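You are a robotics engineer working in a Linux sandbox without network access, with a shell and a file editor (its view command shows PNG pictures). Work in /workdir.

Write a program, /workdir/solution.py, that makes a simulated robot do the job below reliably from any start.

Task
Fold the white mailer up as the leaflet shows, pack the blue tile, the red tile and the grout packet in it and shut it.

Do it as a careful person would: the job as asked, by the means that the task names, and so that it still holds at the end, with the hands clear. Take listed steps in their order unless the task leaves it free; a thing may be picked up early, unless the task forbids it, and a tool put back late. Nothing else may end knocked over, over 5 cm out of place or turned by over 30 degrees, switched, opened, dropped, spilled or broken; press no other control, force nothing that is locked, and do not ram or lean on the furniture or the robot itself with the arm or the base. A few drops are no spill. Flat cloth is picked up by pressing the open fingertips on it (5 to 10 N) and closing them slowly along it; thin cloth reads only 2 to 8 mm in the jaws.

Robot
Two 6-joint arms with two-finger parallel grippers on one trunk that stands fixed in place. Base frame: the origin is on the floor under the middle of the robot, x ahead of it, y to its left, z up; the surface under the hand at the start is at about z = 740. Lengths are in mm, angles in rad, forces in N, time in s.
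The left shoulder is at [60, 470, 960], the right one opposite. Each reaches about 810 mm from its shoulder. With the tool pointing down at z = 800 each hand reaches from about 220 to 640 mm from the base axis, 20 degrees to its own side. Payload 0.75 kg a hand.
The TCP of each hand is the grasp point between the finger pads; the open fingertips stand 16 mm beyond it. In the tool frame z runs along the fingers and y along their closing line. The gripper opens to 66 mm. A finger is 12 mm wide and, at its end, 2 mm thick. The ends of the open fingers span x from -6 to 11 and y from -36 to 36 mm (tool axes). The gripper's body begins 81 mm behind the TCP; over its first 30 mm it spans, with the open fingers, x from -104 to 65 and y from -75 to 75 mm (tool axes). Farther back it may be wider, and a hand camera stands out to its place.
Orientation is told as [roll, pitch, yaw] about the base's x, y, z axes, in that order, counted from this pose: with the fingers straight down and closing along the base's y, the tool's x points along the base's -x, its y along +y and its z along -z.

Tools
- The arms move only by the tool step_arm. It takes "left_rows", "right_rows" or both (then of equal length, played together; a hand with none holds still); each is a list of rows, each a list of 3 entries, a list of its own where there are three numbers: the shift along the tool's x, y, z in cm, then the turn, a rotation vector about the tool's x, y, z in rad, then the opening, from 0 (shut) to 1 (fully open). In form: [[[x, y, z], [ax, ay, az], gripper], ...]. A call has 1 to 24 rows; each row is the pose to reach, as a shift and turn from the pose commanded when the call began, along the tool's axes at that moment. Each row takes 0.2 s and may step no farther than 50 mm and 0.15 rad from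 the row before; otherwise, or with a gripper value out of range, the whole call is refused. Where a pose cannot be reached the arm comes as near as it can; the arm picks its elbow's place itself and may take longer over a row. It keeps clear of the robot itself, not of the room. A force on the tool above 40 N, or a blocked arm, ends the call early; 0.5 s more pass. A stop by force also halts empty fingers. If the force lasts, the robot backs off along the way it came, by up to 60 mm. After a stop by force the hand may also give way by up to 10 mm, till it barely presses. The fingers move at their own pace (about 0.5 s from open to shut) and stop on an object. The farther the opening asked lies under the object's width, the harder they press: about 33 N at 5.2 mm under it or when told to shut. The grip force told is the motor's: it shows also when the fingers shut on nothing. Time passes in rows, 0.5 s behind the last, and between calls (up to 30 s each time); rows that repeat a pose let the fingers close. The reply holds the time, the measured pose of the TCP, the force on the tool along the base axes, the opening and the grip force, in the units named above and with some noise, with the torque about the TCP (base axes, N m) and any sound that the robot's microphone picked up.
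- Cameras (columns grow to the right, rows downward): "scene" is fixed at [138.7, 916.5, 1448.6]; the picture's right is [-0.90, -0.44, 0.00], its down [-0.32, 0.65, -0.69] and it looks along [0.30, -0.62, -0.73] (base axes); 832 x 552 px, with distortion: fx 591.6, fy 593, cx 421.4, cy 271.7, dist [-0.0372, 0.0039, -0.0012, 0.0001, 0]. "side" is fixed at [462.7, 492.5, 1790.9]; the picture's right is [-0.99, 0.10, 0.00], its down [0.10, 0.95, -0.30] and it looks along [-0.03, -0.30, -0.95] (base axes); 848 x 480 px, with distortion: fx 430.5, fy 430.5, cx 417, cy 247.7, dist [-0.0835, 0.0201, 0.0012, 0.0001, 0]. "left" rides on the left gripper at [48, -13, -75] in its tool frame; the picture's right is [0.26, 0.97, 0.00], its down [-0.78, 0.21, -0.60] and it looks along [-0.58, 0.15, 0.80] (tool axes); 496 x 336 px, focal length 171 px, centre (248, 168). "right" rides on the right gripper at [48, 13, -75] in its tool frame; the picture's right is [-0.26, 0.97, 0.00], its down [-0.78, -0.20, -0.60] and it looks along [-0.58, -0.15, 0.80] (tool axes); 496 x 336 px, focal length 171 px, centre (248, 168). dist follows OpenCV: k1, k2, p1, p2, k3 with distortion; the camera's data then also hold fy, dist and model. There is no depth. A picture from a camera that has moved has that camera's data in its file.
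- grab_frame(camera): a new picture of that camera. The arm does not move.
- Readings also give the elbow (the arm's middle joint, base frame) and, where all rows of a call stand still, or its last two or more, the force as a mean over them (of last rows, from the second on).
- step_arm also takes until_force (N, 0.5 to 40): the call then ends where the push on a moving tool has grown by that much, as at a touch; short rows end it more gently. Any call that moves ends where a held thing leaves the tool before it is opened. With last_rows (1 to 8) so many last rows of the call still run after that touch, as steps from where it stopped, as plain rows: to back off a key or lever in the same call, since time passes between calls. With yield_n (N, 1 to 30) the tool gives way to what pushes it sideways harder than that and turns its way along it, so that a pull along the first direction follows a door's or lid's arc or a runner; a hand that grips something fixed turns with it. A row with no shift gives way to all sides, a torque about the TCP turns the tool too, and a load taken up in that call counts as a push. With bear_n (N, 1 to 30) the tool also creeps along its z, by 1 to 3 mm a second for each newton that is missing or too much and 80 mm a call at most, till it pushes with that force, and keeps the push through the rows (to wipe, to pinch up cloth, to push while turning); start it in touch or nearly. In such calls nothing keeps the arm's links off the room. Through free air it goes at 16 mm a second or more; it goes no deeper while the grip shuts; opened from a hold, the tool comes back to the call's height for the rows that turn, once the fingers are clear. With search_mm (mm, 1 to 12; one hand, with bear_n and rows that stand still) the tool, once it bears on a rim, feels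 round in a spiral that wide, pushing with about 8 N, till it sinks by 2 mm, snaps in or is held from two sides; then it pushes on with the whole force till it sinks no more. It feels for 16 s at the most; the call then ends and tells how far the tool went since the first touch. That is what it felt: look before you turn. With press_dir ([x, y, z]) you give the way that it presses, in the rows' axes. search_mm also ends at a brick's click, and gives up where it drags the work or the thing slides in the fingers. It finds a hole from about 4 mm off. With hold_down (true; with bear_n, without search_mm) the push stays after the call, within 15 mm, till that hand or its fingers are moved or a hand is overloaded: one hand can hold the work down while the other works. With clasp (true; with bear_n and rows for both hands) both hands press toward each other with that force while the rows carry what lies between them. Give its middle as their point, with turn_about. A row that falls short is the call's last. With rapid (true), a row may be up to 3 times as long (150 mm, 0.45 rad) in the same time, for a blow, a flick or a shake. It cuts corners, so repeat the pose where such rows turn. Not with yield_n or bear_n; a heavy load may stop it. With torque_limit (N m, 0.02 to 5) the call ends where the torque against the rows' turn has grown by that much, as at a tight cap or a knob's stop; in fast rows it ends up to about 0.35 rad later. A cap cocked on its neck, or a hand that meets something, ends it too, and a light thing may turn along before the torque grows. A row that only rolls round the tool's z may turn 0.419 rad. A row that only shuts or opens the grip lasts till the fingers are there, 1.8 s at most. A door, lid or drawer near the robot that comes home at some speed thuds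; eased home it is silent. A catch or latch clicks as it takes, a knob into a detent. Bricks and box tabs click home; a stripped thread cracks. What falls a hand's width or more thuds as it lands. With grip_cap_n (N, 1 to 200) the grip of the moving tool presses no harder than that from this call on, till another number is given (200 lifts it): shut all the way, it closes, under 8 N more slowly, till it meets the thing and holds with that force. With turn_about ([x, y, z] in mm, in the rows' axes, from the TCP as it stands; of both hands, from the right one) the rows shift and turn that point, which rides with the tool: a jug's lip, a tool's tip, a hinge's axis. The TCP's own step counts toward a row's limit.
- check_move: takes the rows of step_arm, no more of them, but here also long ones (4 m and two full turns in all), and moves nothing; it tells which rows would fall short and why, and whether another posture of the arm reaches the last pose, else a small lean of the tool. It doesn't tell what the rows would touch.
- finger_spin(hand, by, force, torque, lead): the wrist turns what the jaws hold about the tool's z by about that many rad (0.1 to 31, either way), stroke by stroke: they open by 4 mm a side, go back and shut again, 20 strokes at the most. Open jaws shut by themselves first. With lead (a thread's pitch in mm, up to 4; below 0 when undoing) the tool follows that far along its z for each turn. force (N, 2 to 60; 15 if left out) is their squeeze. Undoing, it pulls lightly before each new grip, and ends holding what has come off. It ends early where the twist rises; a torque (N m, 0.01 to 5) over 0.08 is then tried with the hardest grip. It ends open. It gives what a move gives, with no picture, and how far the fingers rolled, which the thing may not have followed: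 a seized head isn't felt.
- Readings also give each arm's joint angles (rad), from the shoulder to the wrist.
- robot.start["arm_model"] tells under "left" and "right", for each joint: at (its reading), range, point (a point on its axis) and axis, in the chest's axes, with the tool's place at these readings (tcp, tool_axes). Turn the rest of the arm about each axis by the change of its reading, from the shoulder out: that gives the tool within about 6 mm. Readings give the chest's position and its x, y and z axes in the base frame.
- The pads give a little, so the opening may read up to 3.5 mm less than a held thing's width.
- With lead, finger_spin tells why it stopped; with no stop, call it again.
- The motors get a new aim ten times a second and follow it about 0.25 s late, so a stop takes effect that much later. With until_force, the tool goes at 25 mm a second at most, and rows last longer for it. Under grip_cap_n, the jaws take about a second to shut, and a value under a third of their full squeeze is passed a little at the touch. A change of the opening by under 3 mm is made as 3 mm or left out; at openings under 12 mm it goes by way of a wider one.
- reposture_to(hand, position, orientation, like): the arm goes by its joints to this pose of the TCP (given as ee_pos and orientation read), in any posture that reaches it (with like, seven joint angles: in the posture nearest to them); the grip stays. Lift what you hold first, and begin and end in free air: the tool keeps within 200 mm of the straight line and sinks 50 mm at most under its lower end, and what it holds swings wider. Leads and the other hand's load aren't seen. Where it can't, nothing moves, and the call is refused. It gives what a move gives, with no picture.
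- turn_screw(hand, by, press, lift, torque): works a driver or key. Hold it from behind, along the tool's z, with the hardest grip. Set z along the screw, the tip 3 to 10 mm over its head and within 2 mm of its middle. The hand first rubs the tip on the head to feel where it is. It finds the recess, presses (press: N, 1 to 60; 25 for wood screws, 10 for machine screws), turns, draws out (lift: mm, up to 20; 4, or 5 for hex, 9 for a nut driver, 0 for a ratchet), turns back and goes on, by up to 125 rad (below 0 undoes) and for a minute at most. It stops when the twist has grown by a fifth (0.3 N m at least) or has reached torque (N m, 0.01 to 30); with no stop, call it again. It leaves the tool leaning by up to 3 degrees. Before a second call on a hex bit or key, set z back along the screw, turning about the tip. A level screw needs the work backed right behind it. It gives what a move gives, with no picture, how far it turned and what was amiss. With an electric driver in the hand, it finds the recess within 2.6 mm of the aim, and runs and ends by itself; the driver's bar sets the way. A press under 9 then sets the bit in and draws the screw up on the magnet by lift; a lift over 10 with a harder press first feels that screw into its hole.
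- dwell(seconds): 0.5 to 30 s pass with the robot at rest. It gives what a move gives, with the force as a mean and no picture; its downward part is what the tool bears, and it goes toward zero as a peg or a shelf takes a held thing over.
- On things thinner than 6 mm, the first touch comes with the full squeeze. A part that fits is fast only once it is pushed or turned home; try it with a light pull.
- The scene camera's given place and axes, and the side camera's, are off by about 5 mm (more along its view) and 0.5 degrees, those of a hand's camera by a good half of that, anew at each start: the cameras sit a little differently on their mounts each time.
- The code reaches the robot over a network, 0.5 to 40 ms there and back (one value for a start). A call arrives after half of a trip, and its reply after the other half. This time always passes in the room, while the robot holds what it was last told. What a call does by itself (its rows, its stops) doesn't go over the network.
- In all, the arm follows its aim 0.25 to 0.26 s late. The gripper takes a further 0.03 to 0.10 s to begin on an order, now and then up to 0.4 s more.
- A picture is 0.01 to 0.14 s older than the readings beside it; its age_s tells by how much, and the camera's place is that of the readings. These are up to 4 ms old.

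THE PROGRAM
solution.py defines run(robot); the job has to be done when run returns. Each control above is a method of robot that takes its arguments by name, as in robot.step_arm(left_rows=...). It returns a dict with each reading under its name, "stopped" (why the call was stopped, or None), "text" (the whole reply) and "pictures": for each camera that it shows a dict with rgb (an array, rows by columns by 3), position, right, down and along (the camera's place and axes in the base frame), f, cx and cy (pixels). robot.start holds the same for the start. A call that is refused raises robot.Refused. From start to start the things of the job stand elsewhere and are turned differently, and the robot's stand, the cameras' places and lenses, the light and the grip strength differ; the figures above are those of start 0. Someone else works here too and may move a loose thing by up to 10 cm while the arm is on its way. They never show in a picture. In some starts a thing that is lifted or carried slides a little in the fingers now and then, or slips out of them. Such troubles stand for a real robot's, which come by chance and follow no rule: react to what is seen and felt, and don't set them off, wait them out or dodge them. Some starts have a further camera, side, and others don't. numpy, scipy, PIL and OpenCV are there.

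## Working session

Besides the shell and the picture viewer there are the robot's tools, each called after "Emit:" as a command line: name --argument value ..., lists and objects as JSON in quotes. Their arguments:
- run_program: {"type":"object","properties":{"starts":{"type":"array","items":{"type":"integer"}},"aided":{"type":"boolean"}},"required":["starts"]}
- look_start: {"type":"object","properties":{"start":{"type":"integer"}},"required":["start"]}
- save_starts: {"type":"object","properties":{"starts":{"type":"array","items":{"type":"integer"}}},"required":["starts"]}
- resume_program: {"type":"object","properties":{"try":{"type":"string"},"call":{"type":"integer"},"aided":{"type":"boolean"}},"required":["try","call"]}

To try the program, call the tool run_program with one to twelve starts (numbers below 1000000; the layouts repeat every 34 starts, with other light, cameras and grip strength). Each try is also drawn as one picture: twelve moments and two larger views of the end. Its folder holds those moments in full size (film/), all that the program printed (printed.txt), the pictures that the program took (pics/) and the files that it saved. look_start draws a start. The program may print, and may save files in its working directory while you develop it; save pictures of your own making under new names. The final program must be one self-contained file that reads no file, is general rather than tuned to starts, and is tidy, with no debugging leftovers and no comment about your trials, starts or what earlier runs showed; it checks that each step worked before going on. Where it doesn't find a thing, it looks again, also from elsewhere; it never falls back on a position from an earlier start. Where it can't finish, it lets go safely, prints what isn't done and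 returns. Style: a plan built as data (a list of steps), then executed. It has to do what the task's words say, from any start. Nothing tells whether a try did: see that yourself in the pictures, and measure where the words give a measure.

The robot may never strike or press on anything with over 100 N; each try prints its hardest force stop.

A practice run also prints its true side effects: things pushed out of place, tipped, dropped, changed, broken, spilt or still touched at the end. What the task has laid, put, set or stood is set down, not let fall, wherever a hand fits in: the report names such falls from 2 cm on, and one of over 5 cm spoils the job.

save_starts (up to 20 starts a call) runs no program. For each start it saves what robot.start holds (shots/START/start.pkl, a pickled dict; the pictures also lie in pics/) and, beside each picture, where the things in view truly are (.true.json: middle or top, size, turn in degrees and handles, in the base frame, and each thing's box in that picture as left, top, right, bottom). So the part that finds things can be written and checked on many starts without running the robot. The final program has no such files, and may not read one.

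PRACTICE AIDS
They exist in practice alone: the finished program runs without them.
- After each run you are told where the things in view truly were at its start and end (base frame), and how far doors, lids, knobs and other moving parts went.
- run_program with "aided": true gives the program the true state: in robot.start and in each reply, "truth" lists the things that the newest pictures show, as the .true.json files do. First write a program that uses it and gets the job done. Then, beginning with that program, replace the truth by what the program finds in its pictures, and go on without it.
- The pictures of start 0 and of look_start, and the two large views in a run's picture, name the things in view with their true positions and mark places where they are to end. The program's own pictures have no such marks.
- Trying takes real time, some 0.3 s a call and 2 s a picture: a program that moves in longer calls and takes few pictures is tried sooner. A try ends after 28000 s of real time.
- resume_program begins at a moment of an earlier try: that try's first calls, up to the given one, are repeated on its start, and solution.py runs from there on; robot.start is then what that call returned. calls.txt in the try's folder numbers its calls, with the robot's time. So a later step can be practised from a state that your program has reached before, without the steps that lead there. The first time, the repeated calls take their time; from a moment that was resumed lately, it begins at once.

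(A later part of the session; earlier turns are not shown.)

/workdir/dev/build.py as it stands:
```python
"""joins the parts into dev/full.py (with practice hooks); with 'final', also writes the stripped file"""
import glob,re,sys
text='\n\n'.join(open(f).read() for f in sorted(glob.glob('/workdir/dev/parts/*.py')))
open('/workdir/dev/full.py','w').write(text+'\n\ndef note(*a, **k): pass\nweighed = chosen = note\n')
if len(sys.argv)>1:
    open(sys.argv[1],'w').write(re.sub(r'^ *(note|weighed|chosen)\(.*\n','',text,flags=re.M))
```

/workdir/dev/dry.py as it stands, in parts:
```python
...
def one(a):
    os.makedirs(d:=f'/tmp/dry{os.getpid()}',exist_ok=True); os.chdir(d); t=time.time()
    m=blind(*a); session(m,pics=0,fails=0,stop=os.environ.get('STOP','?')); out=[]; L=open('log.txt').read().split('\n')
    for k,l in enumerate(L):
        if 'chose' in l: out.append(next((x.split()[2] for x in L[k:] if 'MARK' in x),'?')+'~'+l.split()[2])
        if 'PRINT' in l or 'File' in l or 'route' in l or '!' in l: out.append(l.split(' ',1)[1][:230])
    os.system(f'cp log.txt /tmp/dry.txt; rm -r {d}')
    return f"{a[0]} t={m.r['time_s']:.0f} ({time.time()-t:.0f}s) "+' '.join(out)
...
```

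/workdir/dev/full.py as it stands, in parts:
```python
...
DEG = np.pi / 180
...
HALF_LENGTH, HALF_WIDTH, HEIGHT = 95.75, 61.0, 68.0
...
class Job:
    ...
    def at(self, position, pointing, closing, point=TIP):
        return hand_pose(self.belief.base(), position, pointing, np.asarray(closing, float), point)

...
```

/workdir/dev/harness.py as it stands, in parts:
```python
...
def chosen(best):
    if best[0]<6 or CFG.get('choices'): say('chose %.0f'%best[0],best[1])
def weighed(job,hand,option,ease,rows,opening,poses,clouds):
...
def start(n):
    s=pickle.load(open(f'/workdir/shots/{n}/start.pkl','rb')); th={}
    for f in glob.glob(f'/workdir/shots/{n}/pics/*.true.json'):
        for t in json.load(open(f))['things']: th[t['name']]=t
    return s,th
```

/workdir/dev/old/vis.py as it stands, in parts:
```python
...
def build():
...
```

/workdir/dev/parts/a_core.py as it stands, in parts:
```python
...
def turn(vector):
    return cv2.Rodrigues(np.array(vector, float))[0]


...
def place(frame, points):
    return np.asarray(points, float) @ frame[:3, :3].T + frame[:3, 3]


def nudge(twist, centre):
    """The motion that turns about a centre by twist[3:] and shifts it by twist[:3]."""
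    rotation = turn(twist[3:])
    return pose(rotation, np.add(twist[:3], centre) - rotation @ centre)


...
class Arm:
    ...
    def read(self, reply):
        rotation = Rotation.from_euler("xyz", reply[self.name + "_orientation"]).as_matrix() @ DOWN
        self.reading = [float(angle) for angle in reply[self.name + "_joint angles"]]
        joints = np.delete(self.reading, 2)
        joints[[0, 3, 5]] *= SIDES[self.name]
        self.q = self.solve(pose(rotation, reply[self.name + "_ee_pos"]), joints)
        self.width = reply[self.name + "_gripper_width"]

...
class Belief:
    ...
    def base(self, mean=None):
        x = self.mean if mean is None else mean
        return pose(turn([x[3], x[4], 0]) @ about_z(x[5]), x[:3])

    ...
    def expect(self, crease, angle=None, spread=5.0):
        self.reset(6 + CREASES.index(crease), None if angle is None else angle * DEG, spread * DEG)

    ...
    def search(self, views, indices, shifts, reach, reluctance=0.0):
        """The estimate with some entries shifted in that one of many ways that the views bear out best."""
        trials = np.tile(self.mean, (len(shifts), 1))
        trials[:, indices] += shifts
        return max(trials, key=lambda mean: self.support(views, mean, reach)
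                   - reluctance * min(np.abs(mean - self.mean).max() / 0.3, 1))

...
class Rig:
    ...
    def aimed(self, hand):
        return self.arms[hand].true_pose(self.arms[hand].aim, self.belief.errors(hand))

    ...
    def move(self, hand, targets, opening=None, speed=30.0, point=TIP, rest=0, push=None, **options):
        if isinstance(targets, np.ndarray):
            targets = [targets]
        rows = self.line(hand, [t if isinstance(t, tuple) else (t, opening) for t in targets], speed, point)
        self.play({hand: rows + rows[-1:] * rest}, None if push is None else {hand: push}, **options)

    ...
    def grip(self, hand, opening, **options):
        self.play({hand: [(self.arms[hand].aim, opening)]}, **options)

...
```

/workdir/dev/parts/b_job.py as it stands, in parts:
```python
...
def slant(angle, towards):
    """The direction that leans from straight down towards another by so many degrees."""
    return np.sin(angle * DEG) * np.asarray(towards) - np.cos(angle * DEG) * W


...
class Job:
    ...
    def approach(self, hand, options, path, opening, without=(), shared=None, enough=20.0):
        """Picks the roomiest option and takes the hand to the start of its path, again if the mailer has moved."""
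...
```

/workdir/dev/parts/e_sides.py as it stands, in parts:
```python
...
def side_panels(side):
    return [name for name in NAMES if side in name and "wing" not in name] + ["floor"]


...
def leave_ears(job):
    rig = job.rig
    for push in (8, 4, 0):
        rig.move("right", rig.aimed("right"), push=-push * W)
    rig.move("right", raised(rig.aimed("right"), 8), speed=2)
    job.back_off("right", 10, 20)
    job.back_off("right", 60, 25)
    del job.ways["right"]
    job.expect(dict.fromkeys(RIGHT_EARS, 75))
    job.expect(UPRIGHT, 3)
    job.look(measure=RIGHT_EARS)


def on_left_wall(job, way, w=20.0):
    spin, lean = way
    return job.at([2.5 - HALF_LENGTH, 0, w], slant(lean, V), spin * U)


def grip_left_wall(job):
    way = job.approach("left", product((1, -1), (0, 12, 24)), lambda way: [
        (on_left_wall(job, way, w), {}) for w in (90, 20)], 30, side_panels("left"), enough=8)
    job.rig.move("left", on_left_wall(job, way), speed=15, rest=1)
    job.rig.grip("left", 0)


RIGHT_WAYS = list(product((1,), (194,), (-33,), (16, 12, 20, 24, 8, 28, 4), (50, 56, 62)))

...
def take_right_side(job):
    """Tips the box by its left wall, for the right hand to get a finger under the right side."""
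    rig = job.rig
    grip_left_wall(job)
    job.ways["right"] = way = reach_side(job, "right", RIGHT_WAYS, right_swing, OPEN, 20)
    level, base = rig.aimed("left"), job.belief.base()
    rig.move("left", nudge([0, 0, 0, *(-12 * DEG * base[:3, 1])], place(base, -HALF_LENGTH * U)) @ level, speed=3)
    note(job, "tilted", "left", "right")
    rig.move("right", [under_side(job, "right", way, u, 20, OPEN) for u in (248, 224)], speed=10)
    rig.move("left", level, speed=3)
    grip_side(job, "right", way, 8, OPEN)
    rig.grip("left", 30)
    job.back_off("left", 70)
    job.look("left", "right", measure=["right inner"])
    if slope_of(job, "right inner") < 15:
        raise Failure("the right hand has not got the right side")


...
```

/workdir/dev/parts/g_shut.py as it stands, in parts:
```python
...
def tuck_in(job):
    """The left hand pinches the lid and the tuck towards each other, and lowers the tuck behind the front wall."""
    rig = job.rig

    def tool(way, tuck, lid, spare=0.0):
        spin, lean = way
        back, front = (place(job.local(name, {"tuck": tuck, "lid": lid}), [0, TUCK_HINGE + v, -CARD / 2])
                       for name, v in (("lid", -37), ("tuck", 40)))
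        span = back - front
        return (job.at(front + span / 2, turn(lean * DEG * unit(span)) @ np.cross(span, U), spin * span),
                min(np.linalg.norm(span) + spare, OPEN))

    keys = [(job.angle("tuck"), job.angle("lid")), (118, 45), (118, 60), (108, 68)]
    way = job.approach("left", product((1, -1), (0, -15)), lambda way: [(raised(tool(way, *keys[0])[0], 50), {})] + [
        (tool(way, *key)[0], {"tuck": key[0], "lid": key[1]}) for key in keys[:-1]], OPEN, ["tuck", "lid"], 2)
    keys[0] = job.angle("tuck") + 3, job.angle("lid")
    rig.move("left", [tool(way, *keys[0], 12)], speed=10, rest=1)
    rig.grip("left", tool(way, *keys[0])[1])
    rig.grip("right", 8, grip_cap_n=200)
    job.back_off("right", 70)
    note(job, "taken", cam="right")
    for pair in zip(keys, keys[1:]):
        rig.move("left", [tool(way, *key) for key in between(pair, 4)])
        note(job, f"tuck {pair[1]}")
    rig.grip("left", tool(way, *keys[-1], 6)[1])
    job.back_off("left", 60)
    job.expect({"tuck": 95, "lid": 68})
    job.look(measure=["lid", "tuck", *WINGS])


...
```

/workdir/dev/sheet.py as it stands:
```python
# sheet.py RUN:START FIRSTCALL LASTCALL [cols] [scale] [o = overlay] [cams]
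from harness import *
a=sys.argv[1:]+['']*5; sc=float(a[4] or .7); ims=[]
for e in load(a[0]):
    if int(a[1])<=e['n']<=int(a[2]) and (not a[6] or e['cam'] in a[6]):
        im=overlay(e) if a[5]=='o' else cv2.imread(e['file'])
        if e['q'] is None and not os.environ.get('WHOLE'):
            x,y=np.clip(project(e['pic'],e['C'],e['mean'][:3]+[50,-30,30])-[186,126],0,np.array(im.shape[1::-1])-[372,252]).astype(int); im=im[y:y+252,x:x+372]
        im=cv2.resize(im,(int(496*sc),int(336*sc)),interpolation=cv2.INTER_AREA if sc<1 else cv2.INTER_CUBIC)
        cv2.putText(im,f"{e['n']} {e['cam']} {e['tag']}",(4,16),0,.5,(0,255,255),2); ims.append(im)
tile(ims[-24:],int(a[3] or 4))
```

```bash
cd /workdir/dev; cat > ed.py <<'EOF'
import glob,os
def sub(old,new,count=1):
    hits=[f for f in glob.glob('/workdir/dev/parts/*.py') if old in open(f).read()]
    n=sum(open(f).read().count(old) for f in hits); assert n==count or (count==0 and n),(n,old[:80])
    for f in hits: s=open(f).read(); open(f,'w').write(s.replace(old,new))
def redef(name,new):
    """replaces a function or method"""
    import re
    for f in glob.glob('/workdir/dev/parts/*.py'):
        s=open(f).read(); ind=re.match(r' *',new.lstrip('\n'))[0]; m=re.search(rf'^{ind}def {name}\(.*\n(?:(?:{ind} +.*)?\n)*',s,re.M)
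        if m: tail=m[0][len(m[0].rstrip('\n')):]; open(f,'w').write(s[:m.start()]+(new.strip('\n')+tail if new.strip() else '')+s[m.end():]); return
    assert 0,name
import atexit; atexit.register(lambda:os.system('python3 /workdir/dev/build.py'))
EOF
python3 - <<'EOF'
from ed import *
redef('on_left_wall','''
def on_left_wall(job, way, w=20.0, tipped=0.0):
    """The pose in which the left hand grips the rolled left side from above, with the box tipped up on that side."""
    spin, lean = way
    tip = turn(-tipped * DEG * V)
    return job.at(tip @ [2.5, 0, w] - HALF_LENGTH * U, tip @ slant(lean, V), spin * tip @ U)
''')
redef('grip_left_wall','''
def grip_left_wall(job):
    way = job.approach("left", product((1, -1), (0, 12, 24)), lambda way: [
        (on_left_wall(job, way, *key), {}) for key in ((90, 0), (20, 0), (20, 12))], 30, side_panels("left"), enough=8)
    job.rig.move("left", on_left_wall(job, way), speed=15, rest=1)
    job.rig.grip("left", 0)
    return partial(on_left_wall, job, way, 20)
''')
sub('''    rig = job.rig
    grip_left_wall(job)
''','''    rig, tipping = job.rig, grip_left_wall(job)
''')
sub('''    level, base = rig.aimed("left"), job.belief.base()
    rig.move("left", nudge([0, 0, 0, *(-12 * DEG * base[:3, 1])], place(base, -HALF_LENGTH * U)) @ level, speed=3)
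''','''    rig.move("left", tipping(12), speed=3)
''')
sub('''rig.move("left", level, speed=3)''','''rig.move("left", tipping(0), speed=3)''')
EOF
python3 dry.py "range(34)" | grep -v ^Could | cut -c1-330
```

```text
0 t=697 (16s) route 15 to [335. 300. -96.] [ 9.7 60. ]  fold_ear~4 fold_ear~6 stand_front_wall~6 stand_back_wall~5 roll_right_side~3 pack~6 PRINT Could not pack the red tile: it did not come out as it should @ 
1 t=729 (13s) route 4 to [370. 270. -96.] [13.7 60. ]  stand_front_wall~6 stand_back_wall~5 pack~6 pack~6 pack~6 PRINT Could not tuck the flap in: it did not come out as it should @ 
2 t=723 (14s) route 3 to [350. 250. -96.] [32.91080553 17.28477982]  stand_front_wall~6 stand_back_wall~5 roll_right_side~4 pack~6 pack~6 PRINT Could not tuck the flap in: it did not come out as it should @ 
3 t=730 (14s) route 8 to [345. 265. -94.] [29.17975328 16.13270457]  stand_front_wall~6 stand_back_wall~5 roll_right_side~4 pack~6 pack~6 PRINT Could not tuck the flap in: it did not come out as it should @ 
4 t=719 (13s) route 3 to [360. 270. -94.] [35.43615204 18.05736011]  stand_front_wall~6 stand_back_wall~5 roll_right_side~4 pack~6 pack~6 PRINT Could not tuck the flap in: it did not come out as it should @ 
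5 t=727 (12s) route 4 to [370. 270. -94.] [60.         30.00037727]  stand_front_wall~6 stand_back_wall~5 roll_right_side~4 pack~6 pack~6 PRINT Could not tuck the flap in: it did not come out as it should @ 
6 t=712 (14s) route 6 to [335. 300. -94.] [17.91552292 60.        ]  stand_front_wall~5 stand_front_wall~6 stand_back_wall~5 pack~6 pack~6 PRINT Could not tuck the flap in: it did not come out as it should @ 
7 t=707 (13s) route 7 to [365. 260. -96.] [58.72820549 15.70756837]  stand_front_wall~6 stand_back_wall~5 pack~6 pack~6 PRINT Could not tuck the flap in: it did not come out as it should @ 
8 t=718 (13s) route 6 to [340. 300. -92.] [18.79675613 60.        ]  stand_front_wall~6 stand_back_wall~5 pack~6 pack~6 PRINT Could not tuck the flap in: it did not come out as it should @ 
9 t=725 (13s) route 6 to [370. 270. -94.] [60. 60.]  stand_front_wall~6 stand_back_wall~5 roll_right_side~4 pack~6 pack~6 PRINT Could not tuck the flap in: it did not come out as it should @ 
10 t=661 (14s) route 8 to [340. 300. -94.] [20.12186503 57.27273063]  fold_ear~3 fold_ear~6 stand_front_wall~6 stand_back_wall~5 roll_right_side~1 PRINT Could not pack the blue tile: it did not come out as it should @ 
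11 t=686 (14s) route 4 to [345. 275. -94.] [ 8.31298164 17.54800169]  stand_front_wall~6 stand_back_wall~5 pack~6 pack~6 PRINT Could not tuck the flap in: it did not come out as it should @ 
12 t=700 (13s) route 4 to [370. 270. -94.] [24.74432989 57.23107538]  stand_front_wall~6 stand_back_wall~5 roll_right_side~4 pack~4 pack~6 PRINT Could not tuck the flap in: it did not come out as it should @ 
13 t=732 (13s) route 11 to [370. 270. -94.] [60.         46.17438346]  stand_front_wall~6 stand_back_wall~5 roll_right_side~4 pack~6 pack~6 PRINT Could not tuck the flap in: it did not come out as it should @ 
14 t=732 (13s) route 4 to [370. 270. -94.] [18.80839712 45.87619435]  stand_front_wall~6 stand_back_wall~5 roll_right_side~4 pack~6 pack~6 PRINT Could not tuck the flap in: it did not come out as it should @ 
15 t=681 (14s) route 10 to [335. 300. -92.] [-1.24877884 60.        ]  stand_front_wall~5 stand_front_wall~6 stand_back_wall~5 pack~6 pack~4 PRINT Could not tuck the flap in: it did not come out as it should @ 
16 t=92 (1s) route 7 to [340. 300. -92.] [-14.58420612  30.03109864]  ?~0 PRINT Could not crease the left front ear: the right hand has no room to work @roomiest:1132 < approach:1139 < pin_blank:1340 
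17 t=719 (14s) route 17 to [355. 270. -94.] [16.99575688 16.19192168]  stand_front_wall~6 stand_back_wall~5 roll_right_side~2 pack~6 pack~6 PRINT Could not tuck the flap in: it did not come out as it should @ 
18 t=93 (1s) route 6 to [335. 300. -96.] [13.45751928 60.        ]  ?~0 PRINT Could not crease the left front ear: the right hand has no room to work @roomiest:1132 < approach:1139 < pin_blank:1340 
19 t=728 (13s) route 12 to [370. 270. -94.] [60.         43.60519096]  stand_front_wall~6 stand_back_wall~5 roll_right_side~4 pack~6 pack~6 PRINT Could not tuck the flap in: it did not come out as it should @ 
20 t=777 (14s) route 10 to [370. 270. -94.] [60.       24.615016]  stand_front_wall~6 stand_back_wall~5 roll_right_side~4 pack~6 pack~6 PRINT Could not pack the grout packet: it did not come out as it should @ 
21 t=735 (13s) route 10 to [370. 270. -94.] [23.20160719 19.09428319]  stand_front_wall~6 stand_back_wall~5 roll_right_side~4 pack~6 pack~6 PRINT Could not tuck the flap in: it did not come out as it should @ 
22 t=666 (14s) route 10 to [370. 280. -94.] [16.06527542 59.40501937]  stand_front_wall~6 stand_back_wall~5 pack~6 pack~6 pack~3 PRINT Could not tuck the flap in: it did not come out as it should @ 
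23 t=732 (16s) route 7 to [345. 295. -94.] [39.43347458 13.7832561 ]  stand_front_wall~6 stand_back_wall~5 pack~6 pack~6 PRINT Could not tuck the flap in: it did not come out as it should @ 
24 t=715 (15s) route 10 to [345. 295. -94.] [16.66697239 45.38928045]  stand_front_wall~6 stand_back_wall~5 pack~6 pack~6 pack~3 PRINT Could not tuck the flap in: it did not come out as it should @ 
25 t=731 (15s) route 8 to [355. 285. -96.] [-1.95085703 16.34089463]  stand_front_wall~6 stand_back_wall~5 pack~6 pack~6 PRINT Could not tuck the flap in: it did not come out as it should @ 
26 t=675 (17s) route 11 to [335. 300. -96.] [-23.12060854  37.56152845]  fold_ear~2 fold_ear~6 stand_front_wall~6 stand_back_wall~5 PRINT Could not pack the blue tile: it did not come out as it should @ 
27 t=729 (18s) route 3 to [340. 275. -92.] [58.8279025 16.463494 ]  stand_front_wall~6 stand_back_wall~5 roll_right_side~3 pack~6 pack~6 PRINT Could not tuck the flap in: it did not come out as it should @ 
28 t=729 (19s) route 3 to [370. 270. -94.] [57.35337297 35.72960095]  stand_front_wall~6 stand_back_wall~5 roll_right_side~4 pack~6 pack~6 PRINT Could not tuck the flap in: it did not come out as it should @ 
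29 t=715 (14s) route 5 to [370. 270. -94.] [35.48615857 59.05533687]  stand_front_wall~6 stand_back_wall~5 roll_right_side~4 pack~6 pack~6 PRINT Could not tuck the flap in: it did not come out as it should @ 
30 t=728 (14s) route 10 to [370. 270. -94.] [41.81331362 60.        ]  stand_front_wall~6 stand_back_wall~5 roll_right_side~4 pack~6 pack~6 PRINT Could not tuck the flap in: it did not come out as it should @ 
31 t=739 (17s) route 9 to [370. 270. -94.] [-60.06337215  60.        ]  stand_front_wall~6 stand_back_wall~5 roll_right_side~4 pack~6 pack~6 PRINT Could not tuck the flap in: it did not come out as it should @ 
32 t=653 (15s) route 3 to [370. 270. -94.] [60.         30.37527717]  stand_front_wall~6 stand_back_wall~5 PRINT Could not pack the blue tile: it did not come out as it should @ 
33 t=732 (15s) route 11 to [370. 270. -94.] [42.90388605 24.84370199]  stand_front_wall~6 stand_back_wall~5 roll_right_side~4 pack~6 pack~6 PRINT Could not tuck the flap in: it did not come out as it should @ 
```

```bash
cd /workdir/dev; python3 - <<'EOF'
from ed import *
sub('job.expect({"tuck": 95, "lid": 68})','job.expect({"tuck": 104, "lid": 68})')
EOF
sed -i "s/if best\[0\]<6 or/if best[0]<3 or/" harness.py; sed -i "s/ or 'route' in l or '!' in l/ or '!' in l/" dry.py
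```

```text
(no output)
```

Emit:
run_program --starts '[1,32,0,21]' --aided true

```text
start 1: the program ran to its end; ended at 92 s after 70 calls; force stops 0; side effects: none; picture: runs/059_start1/film.png
truly, at the start (base frame, mm): white mailer middle [390.0, 321.0, 741.0], turned -90.0 degrees; blue tile middle [459.0, 5.0, 757.0], turned -127.0 degrees; white mailer inside top [394.0, 321.0, 742.0], turned -90.0 degrees; red tile middle [525.0, -48.0, 757.0], turned -127.0 degrees; grout packet middle [591.0, -101.0, 758.0], turned -132.0 degrees; white mailer front wall middle [296.0, 321.0, 741.0], turned to 0.0 degrees (shut 90.0, open 0.0); white mailer right outer wall middle [390.0, 191.0, 741.0], turned to 0.0 degrees (shut 90.0, open 0.0); white mailer back wall middle [486.0, 320.0, 741.0], turned to -0.0 degrees (shut 90.0, open 0.0); white mailer right front ear middle [296.0, 201.0, 741.0], turned to -0.0 degrees (shut 90.0, open 0.0); white mailer right back ear middle [483.0, 200.0, 741.0], turned to 0.0 degrees (shut 90.0, open 0.0); white mailer right wall top middle [390.0, 155.0, 741.0], turned to 0.0 degrees (shut 90.0, open 0.0); white mailer left outer wall middle [391.0, 451.0, 741.0], turned to -0.0 degrees (shut 90.0, open 0.0); white mailer right inner wall middle [389.0, 119.0, 741.0], turned to 0.0 degrees (shut 90.0, open 0.0); white mailer left front ear middle [298.0, 442.0, 741.0], turned to -0.0 degrees (shut 90.0, open 0.0); white mailer left back ear middle [485.0, 441.0, 741.0], turned to 0.0 degrees (shut 90.0, open 0.0); white mailer lid middle [579.0, 320.0, 741.0], turned to 0.0 degrees (shut 90.0, open 0.0)
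truly, at the end (base frame, mm): white mailer middle [370.0, 275.0, 741.0], turned -90.0 degrees; blue tile middle [459.0, 5.0, 757.0], turned -127.0 degrees; white mailer inside top [374.0, 275.0, 742.0], turned -90.0 degrees; red tile middle [525.0, -48.0, 757.0], turned -127.0 degrees; grout packet middle [591.0, -101.0, 758.0], turned -132.0 degrees; white mailer back wall middle [465.0, 275.0, 741.0], turned to -0.0 degrees (shut 90.0, open 0.0); white mailer front wall middle [276.0, 274.0, 741.0], turned to 0.0 degrees (shut 90.0, open 0.0); white mailer right outer wall middle [371.0, 145.0, 741.0], turned to 0.0 degrees (shut 90.0, open 0.0); white mailer left outer wall middle [370.0, 405.0, 741.0], turned to 0.0 degrees (shut 90.0, open 0.0); white mailer right back ear middle [464.0, 155.0, 741.0], turned to 0.0 degrees (shut 90.0, open 0.0); white mailer left back ear middle [463.0, 396.0, 741.0], turned to 0.0 degrees (shut 90.0, open 0.0); white mailer right front ear middle [277.0, 154.0, 741.0], turned to 0.0 degrees (shut 90.0, open 0.0); white mailer left front ear middle [276.0, 395.0, 741.0], turned to 0.0 degrees (shut 90.0, open 0.0); white mailer right wall top middle [371.0, 109.0, 741.0], turned to -0.0 degrees (shut 90.0, open 0.0); white mailer left wall top middle [369.0, 441.0, 741.0], turned to -0.0 degrees (shut 90.0, open 0.0); white mailer lid middle [559.0, 276.0, 741.0], turned to -0.0 degrees (shut 90.0, open 0.0)
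truly, parts that move: white mailer front wall turns from 90 (shut) to 0 (open) degrees: 0 at the start, 0 to 0 on the way, 0 at the end; white mailer right outer wall turns from 90 (shut) to 0 (open) degrees: 0 at the start, 0 to 0 on the way, 0 at the end; white mailer back wall turns from 90 (shut) to 0 (open) degrees: -0 at the start, -0 to -0 on the way, -0 at the end; white mailer right front ear turns from 90 (shut) to 0 (open) degrees: -0 at the start, -0 to -0 on the way, 0 at the end; white mailer right back ear turns from 90 (shut) to 0 (open) degrees: 0 at the start, 0 to 0 on the way, 0 at the end; white mailer right wall top turns from 90 (shut) to 0 (open) degrees: 0 at the start, 0 to 0 on the way, -0 at the end; white mailer left outer wall turns from 90 (shut) to 0 (open) degrees: -0 at the start, -0 to -0 on the way, 0 at the end; white mailer right inner wall turns from 90 (shut) to 0 (open) degrees: 0 at the start, 0 to 0 on the way, 0 at the end
Could not slide the mailer between the hands: the mailer does not slide to its place

start 32: the program ran to its end; ended at 199 s after 123 calls; force stops 0; side effects: sample box right inner is still touched; picture: runs/059_start32/film.png
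truly, at the start (base frame, mm): white mailer middle [385.0, 296.0, 741.0], turned -96.0 degrees; blue tile middle [348.0, -29.0, 757.0], turned -162.0 degrees; white mailer inside top [389.0, 295.0, 742.0], turned -96.0 degrees; red tile middle [372.0, -111.0, 757.0], turned -162.0 degrees; grout packet middle [395.0, -192.0, 758.0], turned -167.0 degrees; white mailer back wall middle [480.0, 286.0, 741.0], turned to -0.0 degrees (shut 90.0, open 0.0); sample board middle [372.0, -111.0, 744.0], turned -164.0 degrees; white mailer right outer wall middle [372.0, 166.0, 741.0], turned to 0.0 degrees (shut 90.0, open 0.0); white mailer front wall middle [291.0, 305.0, 741.0], turned to 0.0 degrees (shut 90.0, open 0.0); white mailer right back ear middle [466.0, 166.0, 741.0], turned to 0.0 degrees (shut 90.0, open 0.0); white mailer right wall top middle [369.0, 130.0, 741.0], turned to 0.0 degrees (shut 90.0, open 0.0); white mailer right front ear middle [280.0, 185.0, 741.0], turned to -0.0 degrees (shut 90.0, open 0.0); white mailer left outer wall middle [398.0, 425.0, 741.0], turned to -0.0 degrees (shut 90.0, open 0.0); white mailer left back ear middle [490.0, 407.0, 741.0], turned to 0.0 degrees (shut 90.0, open 0.0); white mailer right inner wall middle [365.0, 95.0, 741.0], turned to 0.0 degrees (shut 90.0, open 0.0); white mailer lid middle [573.0, 277.0, 741.0], turned to 0.0 degrees (shut 90.0, open 0.0)
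truly, at the end (base frame, mm): white mailer middle [361.0, 289.0, 741.0], turned -94.0 degrees; blue tile middle [348.0, -29.0, 757.0], turned -162.0 degrees; white mailer inside top [365.0, 289.0, 742.0], turned -94.0 degrees; red tile middle [372.0, -111.0, 757.0], turned -162.0 degrees; white mailer right inner wall middle [346.0, 88.0, 741.0], turned to 0.1 degrees (shut 90.0, open 0.0); white mailer right wall top middle [349.0, 124.0, 741.0], turned to -0.1 degrees (shut 90.0, open 0.0); white mailer right back ear middle [447.0, 181.0, 767.0], turned to 73.4 degrees (shut 90.0, open 0.0); white mailer right outer wall middle [352.0, 160.0, 741.0], turned to -0.0 degrees (shut 90.0, open 0.0); white mailer right lid wing middle [543.0, 162.0, 741.0], turned to 0.1 degrees (shut 90.0, open 0.0); white mailer right front ear middle [259.0, 176.0, 741.0], turned to 0.1 degrees (shut 90.0, open 0.0); white mailer back wall middle [456.0, 282.0, 741.0], turned to -0.0 degrees (shut 90.0, open 0.0); white mailer lid middle [550.0, 275.0, 741.0], turned to 0.0 degrees (shut 90.0, open 0.0); sample board middle [372.0, -111.0, 744.0], turned -164.0 degrees; white mailer left back ear middle [462.0, 383.0, 767.0], turned to 73.2 degrees (shut 90.0, open 0.0); white mailer tuck flap middle [640.0, 268.0, 741.0], turned to -0.0 degrees (shut 90.0, open 0.0); white mailer front wall middle [267.0, 297.0, 741.0], turned to 0.0 degrees (shut 90.0, open 0.0)
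truly, parts that move: white mailer back wall turns from 90 (shut) to 0 (open) degrees: -0 at the start, -0 to -0 on the way, -0 at the end; white mailer right outer wall turns from 90 (shut) to 0 (open) degrees: 0 at the start, -0.9 to 0.1 on the way, -0 at the end; white mailer front wall turns from 90 (shut) to 0 (open) degrees: 0 at the start, 0 to 0.9 on the way, 0 at the end; white mailer right back ear turns from 90 (shut) to 0 (open) degrees: 0 at the start, 0 to 144.1 on the way, 73.4 at the end; white mailer right wall top turns from 90 (shut) to 0 (open) degrees: 0 at the start, -0.1 to 0.2 on the way, -0.1 at the end; white mailer right front ear turns from 90 (shut) to 0 (open) degrees: -0 at the start, -0 to 0.2 on the way, 0.1 at the end; white mailer left outer wall turns from 90 (shut) to 0 (open) degrees: -0 at the start, -0 to -0 on the way, 0 at the end; white mailer left back ear turns from 90 (shut) to 0 (open) degrees: 0 at the start, 0 to 143.6 on the way, 73.2 at the end
Could not crease the right front ear: the left hand finds no clear way

start 0: the program ran to its end; ended at 73 s after 39 calls; force stops 0; side effects: none; picture: runs/059_start0/film.png
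truly, at the start (base frame, mm): white mailer middle [350.0, 358.0, 741.0], turned -59.0 degrees; blue tile middle [375.0, 4.0, 757.0], turned -146.0 degrees; white mailer inside top [354.0, 360.0, 742.0], turned -59.0 degrees; red tile middle [421.0, -68.0, 757.0], turned -146.0 degrees; grout packet middle [466.0, -140.0, 758.0], turned -151.0 degrees; sample board middle [421.0, -68.0, 744.0], turned -148.0 degrees; white mailer front wall middle [270.0, 309.0, 741.0], turned to 0.0 degrees (shut 90.0, open 0.0); white mailer back wall middle [432.0, 407.0, 741.0], turned to -0.0 degrees (shut 90.0, open 0.0); white mailer right front ear middle [333.0, 206.0, 741.0], turned to -0.0 degrees (shut 90.0, open 0.0); white mailer right outer wall middle [418.0, 247.0, 741.0], turned to 0.0 degrees (shut 90.0, open 0.0); white mailer right inner wall middle [455.0, 185.0, 741.0], turned to 0.0 degrees (shut 90.0, open 0.0); white mailer left outer wall middle [283.0, 469.0, 741.0], turned to -0.0 degrees (shut 90.0, open 0.0); white mailer left front ear middle [208.0, 413.0, 741.0], turned to -0.0 degrees (shut 90.0, open 0.0); white mailer right wall top middle [437.0, 216.0, 741.0], turned to 0.0 degrees (shut 90.0, open 0.0); white mailer right back ear middle [493.0, 303.0, 741.0], turned to 0.0 degrees (shut 90.0, open 0.0); white mailer left back ear middle [368.0, 510.0, 741.0], turned to 0.0 degrees (shut 90.0, open 0.0)
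truly, at the end (base frame, mm): white mailer middle [338.0, 313.0, 741.0], turned -60.0 degrees; blue tile middle [375.0, 4.0, 757.0], turned -146.0 degrees; white mailer inside top [342.0, 315.0, 742.0], turned -60.0 degrees; red tile middle [421.0, -68.0, 757.0], turned -146.0 degrees; grout packet middle [466.0, -140.0, 758.0], turned -151.0 degrees; white mailer back wall middle [420.0, 361.0, 741.0], turned to -0.0 degrees (shut 90.0, open 0.0); white mailer front wall middle [256.0, 265.0, 741.0], turned to 0.0 degrees (shut 90.0, open 0.0); white mailer right outer wall middle [404.0, 201.0, 741.0], turned to -0.0 degrees (shut 90.0, open 0.0); white mailer right back ear middle [480.0, 256.0, 741.0], turned to 0.0 degrees (shut 90.0, open 0.0); white mailer left outer wall middle [272.0, 425.0, 741.0], turned to 0.0 degrees (shut 90.0, open 0.0); white mailer right front ear middle [319.0, 162.0, 741.0], turned to 0.0 degrees (shut 90.0, open 0.0); white mailer right wall top middle [422.0, 170.0, 741.0], turned to 0.0 degrees (shut 90.0, open 0.0); white mailer left back ear middle [358.0, 465.0, 741.0], turned to 0.0 degrees (shut 90.0, open 0.0); white mailer left front ear middle [196.0, 370.0, 741.0], turned to 0.0 degrees (shut 90.0, open 0.0); white mailer left wall top middle [254.0, 457.0, 741.0], turned to 0.0 degrees (shut 90.0, open 0.0); white mailer lid middle [501.0, 409.0, 741.0], turned to -0.0 degrees (shut 90.0, open 0.0)
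truly, parts that move: white mailer front wall turns from 90 (shut) to 0 (open) degrees: 0 at the start, 0 to 0 on the way, 0 at the end; white mailer back wall turns from 90 (shut) to 0 (open) degrees: -0 at the start, -0 to -0 on the way, -0 at the end; white mailer right front ear turns from 90 (shut) to 0 (open) degrees: -0 at the start, -0 to -0 on the way, 0 at the end; white mailer right outer wall turns from 90 (shut) to 0 (open) degrees: 0 at the start, 0 to 0 on the way, -0 at the end; white mailer right inner wall turns from 90 (shut) to 0 (open) degrees: 0 at the start, 0 to 0 on the way, 0 at the end; white mailer left outer wall turns from 90 (shut) to 0 (open) degrees: -0 at the start, -0 to -0 on the way, 0 at the end; white mailer left front ear turns from 90 (shut) to 0 (open) degrees: -0 at the start, -0 to -0 on the way, 0 at the end; white mailer right wall top turns from 90 (shut) to 0 (open) degrees: 0 at the start, 0 to 0 on the way, 0 at the end
Could not slide the mailer between the hands: the mailer does not look as it should

start 21: the program ran to its end; ended at 77 s after 47 calls; force stops 0; side effects: none; picture: runs/059_start21/film.png
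truly, at the start (base frame, mm): white mailer middle [341.0, 223.0, 741.0], turned -127.0 degrees; blue tile middle [502.0, -246.0, 757.0], turned -14.0 degrees; white mailer inside top [344.0, 220.0, 742.0], turned -127.0 degrees; red tile middle [525.0, -164.0, 757.0], turned -14.0 degrees; grout packet middle [548.0, -83.0, 758.0], turned -19.0 degrees; white mailer back wall middle [416.0, 165.0, 741.0], turned to -0.0 degrees (shut 90.0, open 0.0); white mailer right lid wing middle [423.0, 17.0, 741.0], turned to 0.0 degrees (shut 90.0, open 0.0); white mailer front wall middle [266.0, 280.0, 741.0], turned to 0.0 degrees (shut 90.0, open 0.0); white mailer right back ear middle [342.0, 70.0, 741.0], turned to 0.0 degrees (shut 90.0, open 0.0); white mailer right outer wall middle [262.0, 119.0, 741.0], turned to 0.0 degrees (shut 90.0, open 0.0); white mailer left back ear middle [488.0, 262.0, 741.0], turned to 0.0 degrees (shut 90.0, open 0.0); white mailer left outer wall middle [420.0, 326.0, 741.0], turned to -0.0 degrees (shut 90.0, open 0.0); white mailer lid middle [491.0, 108.0, 741.0], turned to 0.0 degrees (shut 90.0, open 0.0); white mailer right wall top middle [240.0, 91.0, 741.0], turned to 0.0 degrees (shut 90.0, open 0.0); white mailer right front ear middle [193.0, 183.0, 741.0], turned to -0.0 degrees (shut 90.0, open 0.0); white mailer left wall top middle [442.0, 355.0, 741.0], turned to 0.0 degrees (shut 90.0, open 0.0)
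truly, at the end (base frame, mm): white mailer middle [381.0, 264.0, 741.0], turned -128.0 degrees; blue tile middle [502.0, -246.0, 757.0], turned -14.0 degrees; white mailer inside top [384.0, 262.0, 742.0], turned -128.0 degrees; red tile middle [525.0, -164.0, 757.0], turned -14.0 degrees; grout packet middle [548.0, -83.0, 758.0], turned -19.0 degrees; white mailer front wall middle [307.0, 323.0, 741.0], turned to 0.0 degrees (shut 90.0, open 0.0); white mailer back wall middle [455.0, 205.0, 741.0], turned to -0.0 degrees (shut 90.0, open 0.0); white mailer right outer wall middle [300.0, 162.0, 741.0], turned to 0.0 degrees (shut 90.0, open 0.0); white mailer left outer wall middle [462.0, 366.0, 741.0], turned to 0.0 degrees (shut 90.0, open 0.0); white mailer right front ear middle [233.0, 228.0, 741.0], turned to 0.0 degrees (shut 90.0, open 0.0); white mailer left front ear middle [383.0, 417.0, 741.0], turned to 0.0 degrees (shut 90.0, open 0.0); white mailer right back ear middle [379.0, 112.0, 741.0], turned to 0.0 degrees (shut 90.0, open 0.0); white mailer left back ear middle [529.0, 301.0, 741.0], turned to 0.0 degrees (shut 90.0, open 0.0); white mailer right wall top middle [278.0, 134.0, 741.0], turned to 0.0 degrees (shut 90.0, open 0.0); white mailer left wall top middle [484.0, 395.0, 741.0], turned to 0.0 degrees (shut 90.0, open 0.0); white mailer lid middle [529.0, 147.0, 741.0], turned to 0.0 degrees (shut 90.0, open 0.0)
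truly, parts that move: white mailer back wall turns from 90 (shut) to 0 (open) degrees: -0 at the start, -0 to -0 on the way, -0 at the end; white mailer right lid wing turns from 90 (shut) to 0 (open) degrees: 0 at the start, 0 to 0 on the way, 0 at the end; white mailer front wall turns from 90 (shut) to 0 (open) degrees: 0 at the start, 0 to 0 on the way, 0 at the end; white mailer right back ear turns from 90 (shut) to 0 (open) degrees: 0 at the start, 0 to 0 on the way, 0 at the end; white mailer right outer wall turns from 90 (shut) to 0 (open) degrees: 0 at the start, 0 to 0 on the way, 0 at the end; white mailer left back ear turns from 90 (shut) to 0 (open) degrees: 0 at the start, 0 to 0 on the way, 0 at the end; white mailer left outer wall turns from 90 (shut) to 0 (open) degrees: -0 at the start, -0 to -0 on the way, 0 at the end; white mailer lid turns from 90 (shut) to 0 (open) degrees: 0 at the start, 0 to 0 on the way, 0 at the end
Could not slide the mailer between the hands: the mailer does not look as it should
```

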